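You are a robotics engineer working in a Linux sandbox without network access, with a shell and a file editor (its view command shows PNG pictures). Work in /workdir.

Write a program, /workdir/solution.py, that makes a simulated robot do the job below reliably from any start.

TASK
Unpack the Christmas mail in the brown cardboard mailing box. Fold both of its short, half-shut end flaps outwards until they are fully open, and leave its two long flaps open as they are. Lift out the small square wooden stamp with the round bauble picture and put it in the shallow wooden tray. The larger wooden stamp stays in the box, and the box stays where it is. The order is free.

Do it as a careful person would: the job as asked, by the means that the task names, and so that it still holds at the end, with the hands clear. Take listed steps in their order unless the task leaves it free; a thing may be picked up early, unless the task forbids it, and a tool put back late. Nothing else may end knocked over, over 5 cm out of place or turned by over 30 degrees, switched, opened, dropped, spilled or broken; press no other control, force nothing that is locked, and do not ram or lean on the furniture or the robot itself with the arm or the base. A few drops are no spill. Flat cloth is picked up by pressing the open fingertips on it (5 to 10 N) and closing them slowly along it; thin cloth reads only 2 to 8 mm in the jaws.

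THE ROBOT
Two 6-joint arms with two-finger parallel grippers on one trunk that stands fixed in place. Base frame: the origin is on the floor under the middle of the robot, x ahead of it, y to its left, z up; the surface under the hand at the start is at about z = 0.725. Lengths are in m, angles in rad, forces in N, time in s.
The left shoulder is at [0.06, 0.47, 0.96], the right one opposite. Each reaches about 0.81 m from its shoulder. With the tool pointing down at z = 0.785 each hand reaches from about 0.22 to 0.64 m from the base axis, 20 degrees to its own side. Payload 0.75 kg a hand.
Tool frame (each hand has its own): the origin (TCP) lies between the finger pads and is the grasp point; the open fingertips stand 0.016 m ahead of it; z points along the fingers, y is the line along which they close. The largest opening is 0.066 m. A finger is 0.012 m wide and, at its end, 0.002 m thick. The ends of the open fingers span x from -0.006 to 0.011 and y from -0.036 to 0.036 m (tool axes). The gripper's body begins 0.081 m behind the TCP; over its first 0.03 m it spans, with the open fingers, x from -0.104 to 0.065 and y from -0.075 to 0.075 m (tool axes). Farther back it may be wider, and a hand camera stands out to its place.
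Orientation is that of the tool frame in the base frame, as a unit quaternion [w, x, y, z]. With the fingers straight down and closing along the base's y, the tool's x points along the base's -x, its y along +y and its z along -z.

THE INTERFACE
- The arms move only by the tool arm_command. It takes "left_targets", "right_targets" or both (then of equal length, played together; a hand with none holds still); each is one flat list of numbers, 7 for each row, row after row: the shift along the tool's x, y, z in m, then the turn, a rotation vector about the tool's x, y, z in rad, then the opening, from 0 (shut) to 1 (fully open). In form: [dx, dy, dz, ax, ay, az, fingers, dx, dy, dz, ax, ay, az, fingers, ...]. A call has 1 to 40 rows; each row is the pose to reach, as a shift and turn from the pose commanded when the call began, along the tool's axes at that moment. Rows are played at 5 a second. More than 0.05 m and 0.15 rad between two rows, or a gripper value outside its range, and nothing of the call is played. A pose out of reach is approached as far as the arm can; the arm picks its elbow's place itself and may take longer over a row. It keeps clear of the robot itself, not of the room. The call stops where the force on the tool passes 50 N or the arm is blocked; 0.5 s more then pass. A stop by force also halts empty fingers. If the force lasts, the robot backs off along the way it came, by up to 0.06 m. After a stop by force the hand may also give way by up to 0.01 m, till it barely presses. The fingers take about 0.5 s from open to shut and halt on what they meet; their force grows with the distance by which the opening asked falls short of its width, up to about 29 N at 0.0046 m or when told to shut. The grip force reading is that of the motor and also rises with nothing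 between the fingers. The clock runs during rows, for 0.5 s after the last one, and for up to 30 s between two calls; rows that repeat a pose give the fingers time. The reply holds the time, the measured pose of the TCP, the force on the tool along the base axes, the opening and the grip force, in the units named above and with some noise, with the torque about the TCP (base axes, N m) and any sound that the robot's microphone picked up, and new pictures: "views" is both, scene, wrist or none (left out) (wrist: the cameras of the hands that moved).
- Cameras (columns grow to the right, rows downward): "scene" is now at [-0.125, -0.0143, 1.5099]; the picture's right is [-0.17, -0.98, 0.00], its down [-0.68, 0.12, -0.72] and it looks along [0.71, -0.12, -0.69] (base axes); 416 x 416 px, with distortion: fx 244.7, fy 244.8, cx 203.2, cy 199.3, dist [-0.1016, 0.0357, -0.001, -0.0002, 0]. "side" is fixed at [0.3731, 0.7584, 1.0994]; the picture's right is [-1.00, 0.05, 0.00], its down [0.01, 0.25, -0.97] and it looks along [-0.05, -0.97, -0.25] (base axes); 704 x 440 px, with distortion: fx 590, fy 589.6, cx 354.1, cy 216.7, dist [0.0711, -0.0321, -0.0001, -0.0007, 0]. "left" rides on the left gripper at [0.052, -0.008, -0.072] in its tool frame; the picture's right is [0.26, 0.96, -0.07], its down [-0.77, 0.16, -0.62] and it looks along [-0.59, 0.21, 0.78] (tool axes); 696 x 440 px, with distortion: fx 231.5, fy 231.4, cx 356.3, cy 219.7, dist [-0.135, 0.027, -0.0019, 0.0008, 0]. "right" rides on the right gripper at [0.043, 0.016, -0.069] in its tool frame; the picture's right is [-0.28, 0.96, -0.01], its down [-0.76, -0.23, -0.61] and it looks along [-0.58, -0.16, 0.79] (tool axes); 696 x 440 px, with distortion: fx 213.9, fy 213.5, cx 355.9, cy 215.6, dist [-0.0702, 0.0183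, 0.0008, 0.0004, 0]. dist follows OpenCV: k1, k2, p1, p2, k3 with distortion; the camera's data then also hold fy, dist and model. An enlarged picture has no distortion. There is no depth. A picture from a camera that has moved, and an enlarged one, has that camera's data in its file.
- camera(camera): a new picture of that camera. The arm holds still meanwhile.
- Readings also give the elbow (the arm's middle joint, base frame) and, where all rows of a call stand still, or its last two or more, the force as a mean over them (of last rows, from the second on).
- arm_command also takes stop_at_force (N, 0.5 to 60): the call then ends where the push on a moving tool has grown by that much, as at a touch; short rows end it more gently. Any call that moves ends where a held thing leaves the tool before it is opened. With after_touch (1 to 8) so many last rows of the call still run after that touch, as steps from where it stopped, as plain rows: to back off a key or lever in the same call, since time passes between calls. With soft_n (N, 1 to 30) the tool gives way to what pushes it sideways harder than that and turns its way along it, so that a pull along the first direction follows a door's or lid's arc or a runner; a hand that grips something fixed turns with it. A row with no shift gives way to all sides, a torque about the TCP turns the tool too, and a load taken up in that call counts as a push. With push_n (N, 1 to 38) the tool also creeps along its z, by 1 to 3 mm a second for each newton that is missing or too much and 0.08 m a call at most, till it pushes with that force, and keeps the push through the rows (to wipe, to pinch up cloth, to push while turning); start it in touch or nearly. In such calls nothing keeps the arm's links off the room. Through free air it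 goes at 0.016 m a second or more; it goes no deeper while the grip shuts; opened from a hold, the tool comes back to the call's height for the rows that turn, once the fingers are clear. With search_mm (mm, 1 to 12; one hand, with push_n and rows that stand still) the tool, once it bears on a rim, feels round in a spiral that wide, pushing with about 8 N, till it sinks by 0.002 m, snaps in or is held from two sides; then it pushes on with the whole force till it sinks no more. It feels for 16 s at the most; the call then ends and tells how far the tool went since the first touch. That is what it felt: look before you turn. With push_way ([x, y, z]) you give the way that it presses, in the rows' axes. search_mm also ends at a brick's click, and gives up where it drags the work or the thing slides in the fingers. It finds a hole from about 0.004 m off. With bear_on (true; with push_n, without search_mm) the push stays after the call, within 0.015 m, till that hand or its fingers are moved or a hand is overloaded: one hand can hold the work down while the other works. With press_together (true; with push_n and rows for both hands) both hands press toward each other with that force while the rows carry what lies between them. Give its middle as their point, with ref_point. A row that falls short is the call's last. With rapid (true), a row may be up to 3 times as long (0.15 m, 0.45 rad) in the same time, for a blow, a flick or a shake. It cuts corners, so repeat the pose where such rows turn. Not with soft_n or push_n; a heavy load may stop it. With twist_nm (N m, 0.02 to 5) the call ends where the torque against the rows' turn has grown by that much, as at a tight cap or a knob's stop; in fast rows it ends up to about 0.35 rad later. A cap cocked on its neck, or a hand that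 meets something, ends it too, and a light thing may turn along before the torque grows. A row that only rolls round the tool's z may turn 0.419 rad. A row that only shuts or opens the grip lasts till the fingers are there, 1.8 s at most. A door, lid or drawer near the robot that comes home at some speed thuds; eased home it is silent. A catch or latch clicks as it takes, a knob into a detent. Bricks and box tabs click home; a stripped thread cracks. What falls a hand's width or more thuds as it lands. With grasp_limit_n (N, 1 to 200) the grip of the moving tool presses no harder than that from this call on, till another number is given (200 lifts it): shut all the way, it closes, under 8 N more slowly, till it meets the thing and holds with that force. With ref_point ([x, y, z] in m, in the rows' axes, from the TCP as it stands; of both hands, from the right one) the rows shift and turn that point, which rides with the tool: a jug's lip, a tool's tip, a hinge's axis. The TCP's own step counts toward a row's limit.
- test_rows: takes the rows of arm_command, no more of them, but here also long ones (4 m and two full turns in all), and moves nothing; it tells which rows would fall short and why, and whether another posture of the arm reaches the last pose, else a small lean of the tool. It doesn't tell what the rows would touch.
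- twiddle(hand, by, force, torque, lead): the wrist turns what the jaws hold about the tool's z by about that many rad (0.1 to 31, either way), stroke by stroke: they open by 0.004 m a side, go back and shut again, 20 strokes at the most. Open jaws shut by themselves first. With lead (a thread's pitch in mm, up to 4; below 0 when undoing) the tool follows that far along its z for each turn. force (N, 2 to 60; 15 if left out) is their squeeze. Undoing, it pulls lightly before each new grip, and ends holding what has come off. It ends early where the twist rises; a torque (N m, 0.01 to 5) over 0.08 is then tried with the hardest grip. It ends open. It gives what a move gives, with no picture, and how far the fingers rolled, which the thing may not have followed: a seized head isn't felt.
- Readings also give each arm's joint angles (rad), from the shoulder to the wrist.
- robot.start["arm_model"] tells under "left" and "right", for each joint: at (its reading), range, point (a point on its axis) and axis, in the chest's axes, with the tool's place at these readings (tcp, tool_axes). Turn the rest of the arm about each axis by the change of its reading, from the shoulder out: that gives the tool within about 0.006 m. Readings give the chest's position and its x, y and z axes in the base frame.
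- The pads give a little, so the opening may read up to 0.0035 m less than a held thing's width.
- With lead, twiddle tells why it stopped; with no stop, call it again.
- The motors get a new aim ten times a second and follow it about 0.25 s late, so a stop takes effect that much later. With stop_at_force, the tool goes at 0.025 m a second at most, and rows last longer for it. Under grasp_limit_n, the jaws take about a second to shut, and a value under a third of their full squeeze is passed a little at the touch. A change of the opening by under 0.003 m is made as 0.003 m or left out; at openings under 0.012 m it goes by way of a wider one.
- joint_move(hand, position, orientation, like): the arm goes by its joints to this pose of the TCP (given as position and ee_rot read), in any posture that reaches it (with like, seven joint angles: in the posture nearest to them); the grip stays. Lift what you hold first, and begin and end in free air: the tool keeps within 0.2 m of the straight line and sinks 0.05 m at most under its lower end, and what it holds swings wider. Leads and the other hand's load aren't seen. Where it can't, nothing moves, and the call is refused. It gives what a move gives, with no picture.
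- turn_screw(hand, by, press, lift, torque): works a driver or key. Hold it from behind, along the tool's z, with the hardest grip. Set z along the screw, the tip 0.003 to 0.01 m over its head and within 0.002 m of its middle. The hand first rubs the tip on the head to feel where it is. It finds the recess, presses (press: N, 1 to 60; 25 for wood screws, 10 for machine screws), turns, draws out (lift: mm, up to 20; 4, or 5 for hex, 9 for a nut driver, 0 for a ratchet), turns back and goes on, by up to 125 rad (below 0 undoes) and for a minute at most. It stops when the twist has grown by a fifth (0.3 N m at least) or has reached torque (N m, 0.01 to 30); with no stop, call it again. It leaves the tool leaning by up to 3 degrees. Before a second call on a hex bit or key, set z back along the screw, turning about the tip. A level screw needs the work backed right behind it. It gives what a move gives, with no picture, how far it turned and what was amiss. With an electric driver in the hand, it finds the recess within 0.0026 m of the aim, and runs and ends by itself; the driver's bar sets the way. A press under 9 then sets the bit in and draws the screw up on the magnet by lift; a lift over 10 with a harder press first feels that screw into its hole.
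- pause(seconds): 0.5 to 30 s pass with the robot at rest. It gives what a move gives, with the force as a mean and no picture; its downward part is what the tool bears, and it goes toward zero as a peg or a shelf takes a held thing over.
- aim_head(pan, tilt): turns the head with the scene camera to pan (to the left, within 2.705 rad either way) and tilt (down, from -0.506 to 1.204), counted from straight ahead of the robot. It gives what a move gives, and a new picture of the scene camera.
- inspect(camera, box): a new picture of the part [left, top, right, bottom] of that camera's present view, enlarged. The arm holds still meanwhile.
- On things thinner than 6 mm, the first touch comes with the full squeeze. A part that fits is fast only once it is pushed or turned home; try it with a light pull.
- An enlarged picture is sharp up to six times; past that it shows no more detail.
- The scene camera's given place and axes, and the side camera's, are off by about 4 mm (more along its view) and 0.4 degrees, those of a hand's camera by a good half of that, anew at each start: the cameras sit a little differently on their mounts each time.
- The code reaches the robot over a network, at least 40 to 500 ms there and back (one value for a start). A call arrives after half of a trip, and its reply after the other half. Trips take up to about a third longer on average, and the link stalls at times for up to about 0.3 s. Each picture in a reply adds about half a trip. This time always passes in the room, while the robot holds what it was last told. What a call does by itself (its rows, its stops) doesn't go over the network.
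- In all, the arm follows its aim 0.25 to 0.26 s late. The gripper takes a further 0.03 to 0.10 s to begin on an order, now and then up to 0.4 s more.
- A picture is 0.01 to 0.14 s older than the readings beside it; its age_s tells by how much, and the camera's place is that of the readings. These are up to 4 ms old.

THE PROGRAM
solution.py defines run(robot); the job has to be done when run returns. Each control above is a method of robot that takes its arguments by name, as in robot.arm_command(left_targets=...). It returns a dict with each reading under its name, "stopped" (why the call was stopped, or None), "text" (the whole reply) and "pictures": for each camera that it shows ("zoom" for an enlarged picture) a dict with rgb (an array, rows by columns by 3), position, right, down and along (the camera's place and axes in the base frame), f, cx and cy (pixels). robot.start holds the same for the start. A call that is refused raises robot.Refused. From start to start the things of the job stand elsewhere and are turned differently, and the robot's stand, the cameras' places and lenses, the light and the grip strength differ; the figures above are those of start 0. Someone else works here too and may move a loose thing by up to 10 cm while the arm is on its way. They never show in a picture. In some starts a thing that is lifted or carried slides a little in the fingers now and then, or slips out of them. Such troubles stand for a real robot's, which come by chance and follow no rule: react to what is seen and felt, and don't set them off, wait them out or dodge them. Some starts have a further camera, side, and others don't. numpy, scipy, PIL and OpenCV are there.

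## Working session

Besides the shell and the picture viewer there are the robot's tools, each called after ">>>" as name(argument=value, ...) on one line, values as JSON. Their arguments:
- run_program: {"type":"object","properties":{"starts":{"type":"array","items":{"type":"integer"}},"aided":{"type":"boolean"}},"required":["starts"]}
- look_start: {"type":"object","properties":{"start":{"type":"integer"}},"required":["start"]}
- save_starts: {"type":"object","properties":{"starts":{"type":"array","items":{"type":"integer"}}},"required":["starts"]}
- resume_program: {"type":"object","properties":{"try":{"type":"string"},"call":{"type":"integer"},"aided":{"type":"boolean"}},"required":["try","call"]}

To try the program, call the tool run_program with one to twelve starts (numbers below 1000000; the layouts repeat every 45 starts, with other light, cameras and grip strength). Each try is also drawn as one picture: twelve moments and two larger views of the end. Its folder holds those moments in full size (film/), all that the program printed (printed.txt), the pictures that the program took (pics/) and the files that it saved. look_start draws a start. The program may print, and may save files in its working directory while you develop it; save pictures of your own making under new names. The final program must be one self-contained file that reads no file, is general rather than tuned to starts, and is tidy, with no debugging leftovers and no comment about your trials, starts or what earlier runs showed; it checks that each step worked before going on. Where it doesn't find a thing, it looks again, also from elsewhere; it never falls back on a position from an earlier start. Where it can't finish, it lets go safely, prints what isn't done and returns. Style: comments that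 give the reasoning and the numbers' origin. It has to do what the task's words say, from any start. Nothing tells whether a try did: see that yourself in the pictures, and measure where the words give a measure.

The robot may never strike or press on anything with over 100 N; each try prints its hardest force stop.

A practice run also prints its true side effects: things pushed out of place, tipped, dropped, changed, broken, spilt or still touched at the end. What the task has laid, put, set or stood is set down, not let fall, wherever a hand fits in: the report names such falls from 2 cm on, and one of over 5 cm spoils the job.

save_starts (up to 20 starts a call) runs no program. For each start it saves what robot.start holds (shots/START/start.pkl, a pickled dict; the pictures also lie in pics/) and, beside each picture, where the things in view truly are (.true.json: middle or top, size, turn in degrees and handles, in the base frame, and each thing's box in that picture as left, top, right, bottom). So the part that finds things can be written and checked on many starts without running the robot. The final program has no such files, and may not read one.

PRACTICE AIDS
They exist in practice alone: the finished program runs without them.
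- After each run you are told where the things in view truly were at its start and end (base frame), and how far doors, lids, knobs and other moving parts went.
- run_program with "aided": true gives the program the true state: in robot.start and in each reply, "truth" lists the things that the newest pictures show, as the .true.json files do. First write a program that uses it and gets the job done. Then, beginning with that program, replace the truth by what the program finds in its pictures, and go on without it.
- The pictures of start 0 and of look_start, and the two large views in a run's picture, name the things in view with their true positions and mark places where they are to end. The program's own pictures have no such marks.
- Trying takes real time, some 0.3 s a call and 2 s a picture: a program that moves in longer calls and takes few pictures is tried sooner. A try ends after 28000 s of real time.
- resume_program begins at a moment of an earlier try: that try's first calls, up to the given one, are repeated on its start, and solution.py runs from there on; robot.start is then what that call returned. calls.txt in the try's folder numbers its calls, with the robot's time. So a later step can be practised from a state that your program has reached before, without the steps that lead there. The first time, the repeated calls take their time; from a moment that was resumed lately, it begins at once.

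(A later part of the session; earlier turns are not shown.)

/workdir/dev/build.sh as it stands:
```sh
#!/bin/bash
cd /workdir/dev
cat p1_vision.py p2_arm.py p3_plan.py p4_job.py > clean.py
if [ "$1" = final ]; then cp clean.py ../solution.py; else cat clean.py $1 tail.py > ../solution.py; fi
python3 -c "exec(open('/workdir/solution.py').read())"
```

View /workdir/dev/v.png

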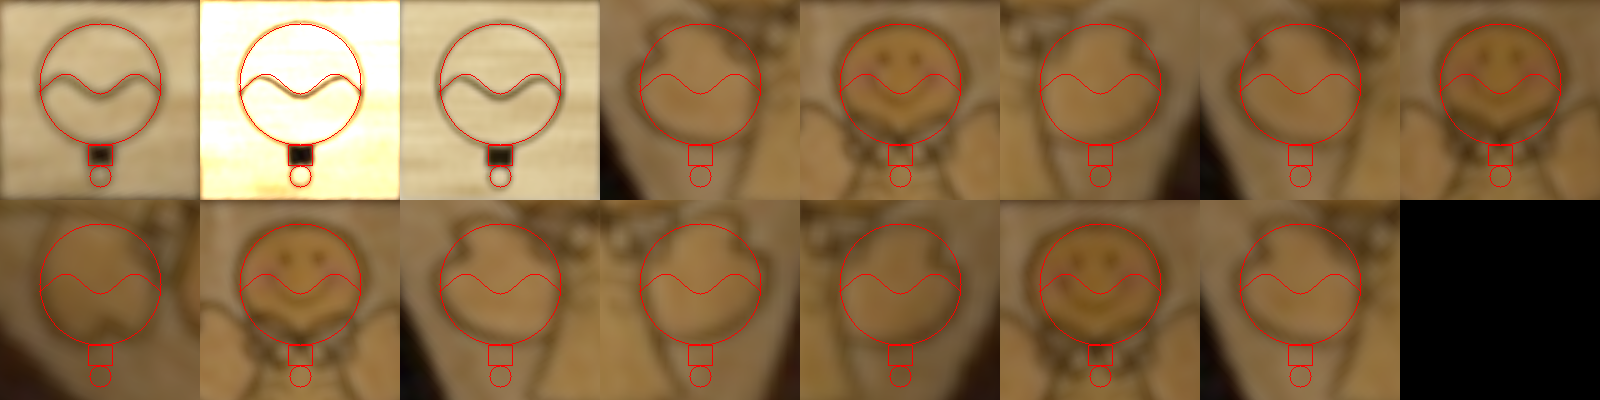

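```bash
cd /workdir/dev && sed -i 's/middle + 10 \* np.cos(across \/ 11)/middle + 2 + 10 * np.cos(across \/ 11)/; s/if bauble_likeness(view, stamp) > 0.6:/if bauble_likeness(view, stamp) > 0.45:  # other round drawings reach about 0.25/' p1_vision.py && ./build.sh
cat > show.sh <<'E'
#!/bin/bash
# compact log of a try
grep -v "fit [0-9]\|> advance\|> survey\|> plan_delivery\|> carry_stamp\|> stamp_\|> locate\|! advance\|! carry" /workdir/runs/$1/log.txt | if [ -z "$2" ]; then grep -v "< move"; else awk -v a=$2 -v b=$3 '$1>=a && $1<=b'; fi | sed 's/  */ /g; s/ None / /' | cut -c1-190
E
chmod +x show.sh
```

```text
(no output)
```

>>> run_program(starts=[0,4,30,34], aided=true)

```text
start 0: the program ran to its end; ended at 237 s after 113 calls; force stops 0; side effects: none; picture: runs/011_start0/film.png
truly, at the start (base frame, m): mailing box left flap middle [0.465, 0.206, 0.804], turned to 30.0 degrees (shut 0.0, open 112.0); mailing box right flap middle [0.444, -0.055, 0.804], turned to 30.0 degrees (shut 0.0, open 106.0); bauble stamp middle [0.454, 0.075, 0.764], turned -95.0 degrees; wooden stamp tray top [0.433, -0.26, 0.731], turned 89.0 degrees; mailing box front flap middle [0.385, 0.081, 0.819], turned to 116.0 degrees (shut 0.0, open 116.0); star stamp middle [0.381, -0.189, 0.743], turned 94.0 degrees; tree stamp middle [0.384, -0.268, 0.743], turned 85.0 degrees; mailing box back flap middle [0.516, 0.07, 0.822], turned to 99.0 degrees (shut 0.0, open 99.0); wooden stamp tray middle [0.433, -0.26, 0.739], turned 89.0 degrees; snowflake stamp middle [0.382, -0.348, 0.743], turned 82.0 degrees; mailing box middle [0.454, 0.075, 0.759], turned -95.0 degrees; gingerbread stamp middle [0.454, 0.075, 0.74], turned -95.0 degrees
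truly, at the end (base frame, m): mailing box left flap middle [0.466, 0.245, 0.811], turned to 128.8 degrees (shut 0.0, open 112.0); mailing box right flap middle [0.441, -0.094, 0.809], turned to 135.3 degrees (shut 0.0, open 106.0); bauble stamp middle [0.478, -0.204, 0.743], turned -91.0 degrees; wooden stamp tray top [0.433, -0.26, 0.731], turned 89.0 degrees; snowflake stamp middle [0.382, -0.347, 0.743], turned 82.0 degrees; ink mixing tile middle [0.462, -0.574, 0.728], turned -104.0 degrees; tree stamp middle [0.384, -0.268, 0.743], turned 85.0 degrees; wooden stamp tray middle [0.433, -0.26, 0.739], turned 89.0 degrees
truly, parts that move: mailing box left flap turns from 0 (shut) to 112 (open) degrees: 30 at the start, 30 to 128.8 on the way, 128.8 at the end; mailing box right flap turns from 0 (shut) to 106 (open) degrees: 30 at the start, 29.9 to 135.3 on the way, 135.3 at the end; mailing box front flap turns from 0 (shut) to 116 (open) degrees: 116 at the start, 116 to 116.1 on the way, 116.1 at the end; mailing box back flap turns from 0 (shut) to 99 (open) degrees: 99 at the start, 99 to 99 on the way, 99 at the end; embossing press lever turns from 0 (shut) to 23 (open) degrees: -0 at the start, -0 to -0 on the way, -0 at the end
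Done: both end flaps are open and the bauble stamp lies in the tray.

start 4: the program ran to its end; ended at 130 s after 56 calls; force stops 0; side effects: none; picture: runs/011_start4/film.png
truly, at the start (base frame, m): mailing box left flap middle [0.562, 0.273, 0.894], turned to 30.0 degrees (shut 0.0, open 112.0); mailing box right flap middle [0.526, -0.036, 0.894], turned to 30.0 degrees (shut 0.0, open 106.0); bauble stamp middle [0.544, 0.119, 0.843], turned -97.0 degrees; wooden stamp tray top [0.443, -0.217, 0.808], turned -8.0 degrees; snowflake stamp middle [0.346, -0.153, 0.821], turned -14.0 degrees; mailing box front flap middle [0.462, 0.128, 0.912], turned to 116.0 degrees (shut 0.0, open 116.0); tree stamp middle [0.44, -0.166, 0.821], turned -12.0 degrees; wooden stamp tray middle [0.443, -0.217, 0.817], turned -8.0 degrees; star stamp middle [0.534, -0.174, 0.821], turned -3.0 degrees; mailing box middle [0.544, 0.119, 0.842], turned -97.0 degrees; gingerbread stamp middle [0.544, 0.119, 0.818], turned -97.0 degrees; mailing box back flap middle [0.616, 0.11, 0.915], turned to 99.0 degrees (shut 0.0, open 99.0)
truly, at the end (base frame, m): mailing box left flap middle [0.567, 0.318, 0.903], turned to 127.1 degrees (shut 0.0, open 112.0); mailing box right flap middle [0.52, -0.086, 0.898], turned to 140.3 degrees (shut 0.0, open 106.0); bauble stamp middle [0.544, 0.119, 0.843], turned -97.0 degrees; wooden stamp tray top [0.443, -0.217, 0.808], turned -8.0 degrees; mailing box front flap middle [0.462, 0.128, 0.912], turned to 116.2 degrees (shut 0.0, open 116.0); mailing box back flap middle [0.617, 0.11, 0.915], turned to 99.1 degrees (shut 0.0, open 99.0); mailing box middle [0.544, 0.119, 0.842], turned -97.0 degrees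; gingerbread stamp middle [0.544, 0.119, 0.818], turned -97.0 degrees; tree stamp middle [0.44, -0.166, 0.821], turned -12.0 degrees; star stamp middle [0.534, -0.174, 0.821], turned -3.0 degrees; snowflake stamp middle [0.346, -0.153, 0.821], turned -14.0 degrees; wooden stamp tray middle [0.443, -0.217, 0.817], turned -8.0 degrees; white wrapping paper middle [0.815, 0.123, 0.823]; large cellophane bag middle [0.828, 0.095, 0.822]; paper gift bag middle [0.829, 0.118, 0.815]; ink mixing tile middle [0.577, -0.621, 0.805], turned -46.0 degrees
truly, parts that move: mailing box left flap turns from 0 (shut) to 112 (open) degrees: 30 at the start, 30 to 127.1 on the way, 127.1 at the end; mailing box right flap turns from 0 (shut) to 106 (open) degrees: 30 at the start, 29.9 to 140.3 on the way, 140.3 at the end; mailing box front flap turns from 0 (shut) to 116 (open) degrees: 116 at the start, 116 to 116.2 on the way, 116.2 at the end; mailing box back flap turns from 0 (shut) to 99 (open) degrees: 99 at the start, 99 to 99.1 on the way, 99.1 at the end
Done: both end flaps are open and the bauble stamp lies in the tray.

start 30: the program ran to its end; ended at 327 s after 141 calls; force stops 0; side effects: none; picture: runs/011_start30/film.png
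truly, at the start (base frame, m): mailing box left flap middle [0.544, 0.184, 0.786], turned to 30.0 degrees (shut 0.0, open 112.0); mailing box right flap middle [0.535, -0.059, 0.786], turned to 30.0 degrees (shut 0.0, open 106.0); bauble stamp middle [0.54, 0.062, 0.746], turned -92.0 degrees; wooden stamp tray top [0.437, -0.258, 0.718], turned -55.0 degrees; snowflake stamp middle [0.418, -0.151, 0.728], turned -62.0 degrees; tree stamp middle [0.469, -0.225, 0.728], turned -60.0 degrees; wooden stamp tray middle [0.437, -0.258, 0.725], turned -55.0 degrees; mailing box front flap middle [0.475, 0.065, 0.8], turned to 116.0 degrees (shut 0.0, open 116.0); star stamp middle [0.523, -0.296, 0.728], turned -51.0 degrees; mailing box back flap middle [0.597, 0.06, 0.802], turned to 99.0 degrees (shut 0.0, open 99.0); mailing box middle [0.54, 0.062, 0.744], turned -92.0 degrees; gingerbread stamp middle [0.54, 0.062, 0.726], turned -92.0 degrees; postal scale tare button middle [0.652, 0.705, 0.73], slid to -0.0 (shut 0.0, open 0.002); brown chipboard tag middle [0.675, -0.357, 0.713], turned -75.0 degrees
truly, at the end (base frame, m): mailing box left flap middle [0.546, 0.222, 0.79], turned to 137.9 degrees (shut 0.0, open 112.0); mailing box right flap middle [0.533, -0.101, 0.785], turned to 151.5 degrees (shut 0.0, open 106.0); bauble stamp middle [0.46, -0.321, 0.728], turned 180.0 degrees; wooden stamp tray top [0.438, -0.258, 0.718], turned -55.0 degrees; ink mixing tile middle [0.515, -0.592, 0.715], turned -87.0 degrees
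truly, parts that move: mailing box left flap turns from 0 (shut) to 112 (open) degrees: 30 at the start, 30 to 137.9 on the way, 137.9 at the end; mailing box right flap turns from 0 (shut) to 106 (open) degrees: 30 at the start, 29.9 to 151.5 on the way, 151.5 at the end; mailing box front flap turns from 0 (shut) to 116 (open) degrees: 116 at the start, 116 to 116.2 on the way, 116.2 at the end; mailing box back flap turns from 0 (shut) to 99 (open) degrees: 99 at the start, 99 to 99.1 on the way, 99.1 at the end; postal scale tare button slides from 0 (shut) to 2 (open) mm: -0 at the start, -0 to -0 on the way, -0 at the end
Trying again: the left arm stopped: stopped in row 18 (left hand): the held thing left the tool; the commanded pose is now the measured one
Done: both end flaps are open and the bauble stamp lies in the tray.

start 34: the program ran to its end; ended at 293 s after 128 calls; force stops 0; side effects: none; picture: runs/011_start34/film.png
truly, at the start (base frame, m): mailing box left flap middle [0.457, 0.296, 0.874], turned to 30.0 degrees (shut 0.0, open 112.0); mailing box right flap middle [0.44, -0.008, 0.874], turned to 30.0 degrees (shut 0.0, open 106.0); bauble stamp middle [0.448, 0.144, 0.825], turned -93.0 degrees; wooden stamp tray top [0.388, -0.213, 0.788], turned -25.0 degrees; mailing box front flap middle [0.368, 0.149, 0.892], turned to 116.0 degrees (shut 0.0, open 116.0); mailing box back flap middle [0.52, 0.14, 0.895], turned to 99.0 degrees (shut 0.0, open 99.0); snowflake stamp middle [0.311, -0.123, 0.801], turned -32.0 degrees; mailing box middle [0.448, 0.144, 0.822], turned -93.0 degrees; gingerbread stamp middle [0.448, 0.144, 0.799], turned -93.0 degrees; tree stamp middle [0.399, -0.164, 0.801], turned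 -29.0 degrees; wooden stamp tray middle [0.388, -0.213, 0.796], turned -25.0 degrees; star stamp middle [0.489, -0.201, 0.801], turned -20.0 degrees; white wrapping paper middle [0.719, 0.177, 0.804]; paper gift bag middle [0.732, 0.173, 0.796]; large cellophane bag middle [0.733, 0.151, 0.802]
truly, at the end (base frame, m): mailing box left flap middle [0.459, 0.337, 0.884], turned to 121.6 degrees (shut 0.0, open 112.0); mailing box right flap middle [0.437, -0.053, 0.883], turned to 127.7 degrees (shut 0.0, open 106.0); bauble stamp middle [0.246, 0.012, 0.795], turned 88.0 degrees; wooden stamp tray top [0.388, -0.213, 0.788], turned -25.0 degrees; mailing box front flap middle [0.368, 0.148, 0.892], turned to 116.2 degrees (shut 0.0, open 116.0); snowflake stamp middle [0.311, -0.123, 0.801], turned -32.0 degrees; tree stamp middle [0.399, -0.164, 0.801], turned -29.0 degrees; mailing box back flap middle [0.52, 0.14, 0.895], turned to 99.1 degrees (shut 0.0, open 99.0); wooden stamp tray middle [0.388, -0.213, 0.796], turned -25.0 degrees; mailing box middle [0.448, 0.144, 0.822], turned -93.0 degrees; gingerbread stamp middle [0.448, 0.144, 0.799], turned -93.0 degrees; star stamp middle [0.489, -0.201, 0.801], turned -20.0 degrees
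truly, parts that move: mailing box left flap turns from 0 (shut) to 112 (open) degrees: 30 at the start, 30 to 121.6 on the way, 121.6 at the end; mailing box right flap turns from 0 (shut) to 106 (open) degrees: 30 at the start, 29.9 to 127.7 on the way, 127.7 at the end; mailing box front flap turns from 0 (shut) to 116 (open) degrees: 116 at the start, 116 to 116.2 on the way, 116.2 at the end; mailing box back flap turns from 0 (shut) to 99 (open) degrees: 99 at the start, 99 to 99.1 on the way, 99.1 at the end
Trying again: the right hand doesn't see box and tray where they were
Trying again: the right hand doesn't see box and tray where they were
Trying again: the right hand doesn't see box and tray where they were
Trying again: the right hand doesn't see box and tray where they were
Trying again: the right hand doesn't see box and tray where they were
Not done: the stamp
```

```bash
cd /workdir/dev && head -32 ../runs/011_start4/log.txt | sed 's/  */ /g' | cut -c1-170; echo; awk '$1>=82 && $1<=97' ../runs/011_start34/log.txt | sed 's/  */ /g'| cut -c1-190; echo; ./show.sh 011_start30
```

```text
 0 > advance .
 0 > survey .
 1 < move None left [0.32 0.517 1.1 ] err [-2. 0. 0.] 3s
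 2 < move None right [ 0.32 -0.517 1.1 ] err [-2. -3. -2.] 4s
 2 > search_table .
 4 < fit 0.540 box(0.384 -0.171 0.795 y82.6 0.355 0.134 0.077 L30 R30 F115 B100)1 0s
 4 < fit 0.548 box(0.382 -0.171 0.795 y82.6 0.354 0.134 0.079 L30 R30 F115 B100)1 0s
 4 < fit 0.940 box(0.557 0.124 0.795 y-6.6 0.370 0.140 0.078 L30 R30 F115 B100)1 0s
 4 < fit 0.940 box(0.557 0.124 0.795 y-6.6 0.370 0.140 0.078 L30 R30 F115 B100)1 0s
 4 < fit 0.399 box(0.236 0.250 0.795 y-4.9 0.193 0.056 0.042 L30 R30 F115 B100)1 0s
 4 < fit 0.404 box(0.237 0.251 0.795 y-4.9 0.193 0.057 0.040 L30 R30 F115 B100)1 0s
 4 < fit 0.797 tray(0.459 -0.218 y82.1 0.323 0.191 0.020)1 0s
 4 < fit 0.805 tray(0.459 -0.218 y82.1 0.324 0.192 0.019)1 0s
 4 < fit 0.706 tray(0.675 0.141 y-6.2 0.428 0.268 0.017)1 0s
 4 < fit 0.807 tray(0.651 0.133 y-6.4 0.408 0.327 0.012)1 0s
 4 < fit 0.259 tray(0.263 0.268 y1.8 0.180 0.095 0.017)1 0s
 4 < fit 0.427 tray(0.268 0.262 y-4.8 0.188 0.098 0.018)1 0s
 4 < search_table [box(0.557 0.124 0.795 y-6.6 0.370 0.140 0.078 L30 R30 F115 B100) tray(0.651 0.133 y-6.4 0.408 0.327 0.012)] 3s
 6 < fit 0.911 box(0.556 0.123 0.795 y-6.5 0.370 0.141 0.078 L30 R30 F115 B100)1 0s
 6 < fit 0.696 tray(0.651 0.132 y-6.5 0.409 0.329 0.012)1 0s
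 6 < fit 0.916 box(0.556 0.123 0.795 y-6.5 0.370 0.141 0.078 L30 R30 F115 B100)1 0s
 6 < fit 0.788 tray(0.652 0.137 y-6.5 0.409 0.329 0.012)1 0s
 6 < fit 0.913 box(0.556 0.123 0.795 y-6.5 0.370 0.141 0.078 L29 R30 F115 B100)1 0s
 6 < check_places True 0.91 0.79 box(0.556 0.123 0.795 y-6.5 0.370 0.141 0.078 L29 R30 F115 B100)tray(0.652 0.137 y-6.5 0.409 0.329 0.012) TRUE [30.0, 30.0] 2s
 6 > measure_height .
 7 < move None left [0.516 0.123 1.1 ] err [ 1. 2. -4.] 4s
 9 < fit 0.223 box(0.709 0.151 0.638 y-6.5 0.452 0.172 0.096 L29 R30 F115 B100)2 0s
 9 < fit 0.217 box(0.637 0.138 0.712 y-6.5 0.413 0.158 0.088 L29 R30 F115 B100)2 0s
 9 < fit 0.522 box(0.585 0.129 0.765 y-6.5 0.386 0.147 0.082 L29 R30 F115 B100)2 0s
 9 < fit 0.522 box(0.585 0.129 0.766 y-6.5 0.386 0.147 0.082 L29 R30 F115 B100)2 0s
 9 < fit 0.754 box(0.539 0.121 0.812 y-6.5 0.362 0.137 0.077 L29 R30 F115 B100)2 0s
 9 < fit 0.307 box(0.540 0.121 0.812 y-6.5 0.362 0.138 0.076 L29 R30 F115 B100)2 0s

 82 < move None right [ 0.291 -0.036 1.033] err [ 1. 1. -1.] 2s
 84 < fit 0.455 box(0.438 0.141 0.790 y-3.1 0.354 0.134 0.079 L126 R129 F116 B99)2 0s
 84 < fit 0.405 box(0.438 0.141 0.790 y-3.1 0.354 0.134 0.079 L126 R129 F116 B99)2 0s
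 84 < fit 0.449 box(0.438 0.141 0.790 y-3.1 0.354 0.134 0.079 L126 R129 F116 B99)2 0s
 84 < fit 0.452 box(0.438 0.141 0.790 y-3.1 0.354 0.134 0.079 L126 R129 F116 B99)2 0s
 84 ! calibrate Trouble("the right hand doesn't see box and tray where they were")
 84 ! pick Trouble("the right hand doesn't see box and tray where they were")
 84 ! carry_stamp Trouble("the right hand doesn't see box and tray where they were")
 84 ! advance Trouble("the right hand doesn't see box and tray where they were")
 84 > advance .
 84 > survey .
 85 < move None right [ 0.32 -0.517 1.1 ] err [-1. -0. 0.] 5s
 87 < fit 0.924 box(0.438 0.141 0.790 y-3.1 0.354 0.134 0.079 L126 R129 F116 B99)1 0s
 87 < fit 0.937 tray(0.384 -0.213 y64.9 0.326 0.185 0.018)1 0s
 87 < fit 0.925 box(0.438 0.141 0.790 y-3.1 0.354 0.134 0.079 L126 R129 F116 B99)1 0s
 87 < check_places True 0.92 0.94 box(0.438 0.141 0.790 y-3.1 0.354 0.134 0.079 L126 R129 F116 B99)tray(0.384 -0.213 y64.9 0.326 0.185 0.018) TRUE [121.6, 127.7] 2s
 88 > locate_stamp .
 88 > stamp_near . [0.24 0.011 0.813]
 89 < fit 0.933 Stamp(0.240 0.011 0.813 y179.0 s0.0447)1 0s
 89 < stamp_near Stamp(0.240 0.011 0.813 y179.0 s0.0447) 1s
 89 < locate_stamp None Stamp(0.240 0.011 0.813 y179.0 s0.0447) TRUE [0.246, 0.012, 0.795] [0.782, 0.808] [0.045, 0.045, 0.026] [88.0, 0] 1s
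 89 > carry_stamp . .
 89 > plan_delivery . plan(right 0.0169 [0.24 0.011 0.813] z[ 0. 0. -1.] [3.125 0. 0. 0. ]) .
 89 < plan_delivery plan(right 0.0013 [ 0.361 -0.236 0.819] z[ 0. 0. -1.] []) 2s
 89 > pick . plan(right 0.0169 [0.24 0.011 0.813] z[ 0. 0. -1.] [3.125 0. 0. 0. ])
 89 > calibrate . right
 90 < move None right [ 0.304 -0.213 1.033] err [-1. -2. -3.] 4s
 93 < move None right [ 0.291 -0.036 1.033] err [0. 3. 1.] 2s
 95 < fit 0.459 box(0.438 0.141 0.790 y-3.1 0.354 0.134 0.079 L126 R129 F116 B99)2 0s
 95 < fit 0.419 box(0.438 0.141 0.790 y-3.1 0.354 0.134 0.079 L126 R129 F116 B99)2 0s
 95 < fit 0.466 box(0.438 0.141 0.790 y-3.1 0.354 0.134 0.079 L126 R129 F116 B99)2 0s
 95 < fit 0.458 box(0.438 0.141 0.790 y-3.1 0.354 0.134 0.079 L126 R129 F116 B99)2 0s
 95 ! calibrate Trouble("the right hand doesn't see box and tray where they were")
 95 ! pick Trouble("the right hand doesn't see box and tray where they were")
 95 ! carry_stamp Trouble("the right hand doesn't see box and tray where they were")
 95 ! advance Trouble("the right hand doesn't see box and tray where they were")
 95 > advance .
 95 > survey .
 96 < move None right [ 0.32 -0.517 1.1 ] err [-2. 0. -1.] 5s

 2 > search_table .
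 4 < search_table [box(0.560 0.064 0.695 y-2.2 0.294 0.111 0.064 L30 R30 F115 B100) tray(0.454 -0.265 y35.0 0.303 0.181 0.023)] 3s
 6 < check_places True 0.93 0.96 box(0.559 0.064 0.695 y-2.1 0.295 0.112 0.064 L31 R32 F115 B100)tray(0.454 -0.265 y34.8 0.304 0.184 0.025) TRUE [30.0, 30.0] 2s
 6 > measure_height .
 15 < measure_height box(0.544 0.062 0.712 y-2.1 0.288 0.110 0.064 L31 R32 F116 B99)off(1 -1 4|1.5 -1.9 0.4) TRUE [0.54, 0.062, 0.744] [0.712, 0.776] [0.287, 0.109, 0.064] [-92.0, 0] 17s
 15 > open_flap . left
 15 < flap plan(left 0.0148 [0.535 0.172 0.806] z[ 0.143 0.337 -0.931] []) 0s
 18 < look . off(1 -2 6|1.4 -2.9 -0.4)box 0.90 tray 0.00 2s
 33 < check_places True 0.92 0.97 box(0.544 0.062 0.712 y-2.1 0.288 0.110 0.064 L142 R31 F116 B99)tray(0.441 -0.259 y34.8 0.298 0.180 0.024) TRUE [137.8, 29.9] 2s
 33 > open_flap . right
 33 < flap plan(left 0.0099 [ 0.545 -0.031 0.815] z[ 0.166 -0.724 -0.669] []) 1s
 36 < look . off(-3 -2 -3|1.8 -1.0 -0.4)box 0.89 tray 0.86 2s
 50 < check_places True 0.91 0.97 box(0.544 0.062 0.712 y-2.1 0.288 0.110 0.064 L143 R156 F116 B99)tray(0.441 -0.259 y34.8 0.298 0.180 0.024) TRUE [137.9, 151.4] 2s
 57 < stamp_in_box Stamp(0.543 0.064 0.757 y357.7 s0.0422) 8s
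 57 < locate_stamp Stamp(0.543 0.064 0.757 y357.7 s0.0422) TRUE [0.54, 0.062, 0.746] [0.736, 0.757] [0.042, 0.042, 0.02] [-92.0, 0] 8s
 57 < plan_delivery plan(left 0.0178 [ 0.372 -0.001 0.735] z[ 0.104 0.18 -0.978] []) 1s
 57 > pick . plan(left 0.0075 [0.54 0.066 0.757] z[ 0.204 -0.111 -0.973] [ 3.101 -0.209 0. 0.105])
 60 < look . off(5 -2 5|1.0 -2.1 -0.1)box 0.90 tray 0.95 2s
 63 < sight_stamp Stamp(0.544 0.066 0.756 y-1.5 s0.0419) TRUE [0.54, 0.062, 0.746] [0.736, 0.757] [0.042, 0.042, 0.02] [-92.0, 0] 0s
 66 < grip left width 0.0413 at [0.541 0.068 0.759] 2s
 67 ! move Trouble('the left arm stopped: stopped in row 18 (left hand): the held thing left the tool; the commanded pose is now the measured one')
 67 ! pick Trouble('the left arm stopped: stopped in row 18 (left hand): the held thing left the tool; the commanded pose is now the measured one')
 69 < grip left width 0.0659 at [0.539 0.067 0.893] 1s
 72 < check_places True 0.91 0.96 box(0.544 0.062 0.712 y-2.1 0.288 0.110 0.064 L143 R156 F116 B99)tray(0.441 -0.259 y34.8 0.298 0.180 0.024) TRUE [137.9, 151.4] 2s
 79 < stamp_in_box Stamp(0.539 0.063 0.763 y355.8 s0.0412) 9s
 79 < locate_stamp Stamp(0.539 0.063 0.763 y355.8 s0.0412) TRUE [0.538, 0.063, 0.746] [0.736, 0.757] [0.042, 0.042, 0.02] [-94.0, 0] 9s
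 79 < plan_delivery plan(left 0.0178 [ 0.372 -0.001 0.735] z[ 0.104 0.18 -0.978] []) 0s
 79 > pick . plan(left 0.0066 [0.536 0.065 0.763] z[ 0.2 -0.117 -0.973] [ 3.069 -0.209 0. 0.105])
 82 < look . off(5 -1 4|1.0 -2.0 -0.2)box 0.85 tray 0.96 2s
 85 < sight_stamp Stamp(0.545 0.067 0.760 y356.5 s0.0404) TRUE [0.538, 0.063, 0.746] [0.736, 0.757] [0.042, 0.042, 0.02] [-94.0, 0] 0s
 89 < grip left width 0.0410 at [0.542 0.071 0.757] 2s
 90 > deliver . plan(left 0.0178 [ 0.372 -0.001 0.735] z[ 0.104 0.18 -0.978] [])
 92 > touch_down left
 97 < touch_down [ 0.375 -0.005 0.734] 8s
 98 < grip left width 0.0570 at [ 0.374 -0.004 0.733] 1s
100 < grip left width 0.0659 at [ 0.374 -0.004 0.886] 1s
103 < check_places True 0.92 0.96 box(0.544 0.062 0.712 y-2.1 0.288 0.110 0.064 L143 R154 F116 B99)tray(0.441 -0.259 y34.8 0.298 0.180 0.024) TRUE [137.9, 151.5] 2s
105 < stamp_near Stamp(0.372 -0.006 0.735 y59.7 s0.0418) 1s
105 < locate_stamp Stamp(0.372 -0.006 0.735 y59.7 s0.0418) TRUE [0.372, -0.005, 0.723] [0.712, 0.733] [0.042, 0.042, 0.02] [-31.0, 0] 1s
105 < plan_delivery plan(right -0.0007 [ 0.452 -0.324 0.741] z[ 0. 0. -1.] []) 2s
105 > pick . plan(right 0.0174 [ 0.372 -0.006 0.735] z[ 0. 0. -1.] [2.613 0. 0. 0. ])
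105 > calibrate . right
111 < calibrate off(-4 -9 7|2.9 1.1 0.2) 11s
114 < look . off(-1 -6 12|4.2 2.7 2.0)box 0.73 tray 0.60 1s
117 < sight_stamp Stamp(0.369 0.000 0.740 y62.8 s0.0429) TRUE [0.372, -0.005, 0.723] [0.712, 0.733] [0.042, 0.042, 0.02] [-31.0, 0] 0s
123 < grip right width 0.0416 at [0.372 0.003 0.746] 1s
124 > deliver . plan(right -0.0007 [ 0.452 -0.324 0.741] z[ 0. 0. -1.] [])
127 < look . off(2 -8 4|3.2 2.0 -1.0)box 0.74 tray 0.55 2s
128 > touch_down right
133 < touch_down [ 0.459 -0.322 0.741] 9s
134 < grip right width 0.0570 at [ 0.459 -0.323 0.741] 1s
136 < grip right width 0.0659 at [ 0.456 -0.323 0.885] 1s
139 < check_places True 0.92 0.97 box(0.544 0.062 0.712 y-2.1 0.288 0.110 0.064 L143 R154 F116 B99)tray(0.442 -0.259 y34.8 0.298 0.180 0.024) TRUE [137.9, 151.5] 2s
141 < stamp_near Stamp(0.461 -0.321 0.741 y269.8 s0.0415) 1s
141 < locate_stamp Stamp(0.461 -0.321 0.741 y269.8 s0.0415) TRUE [0.46, -0.321, 0.728] [0.718, 0.738] [0.042, 0.042, 0.02] [180.0, 0] 1s
```

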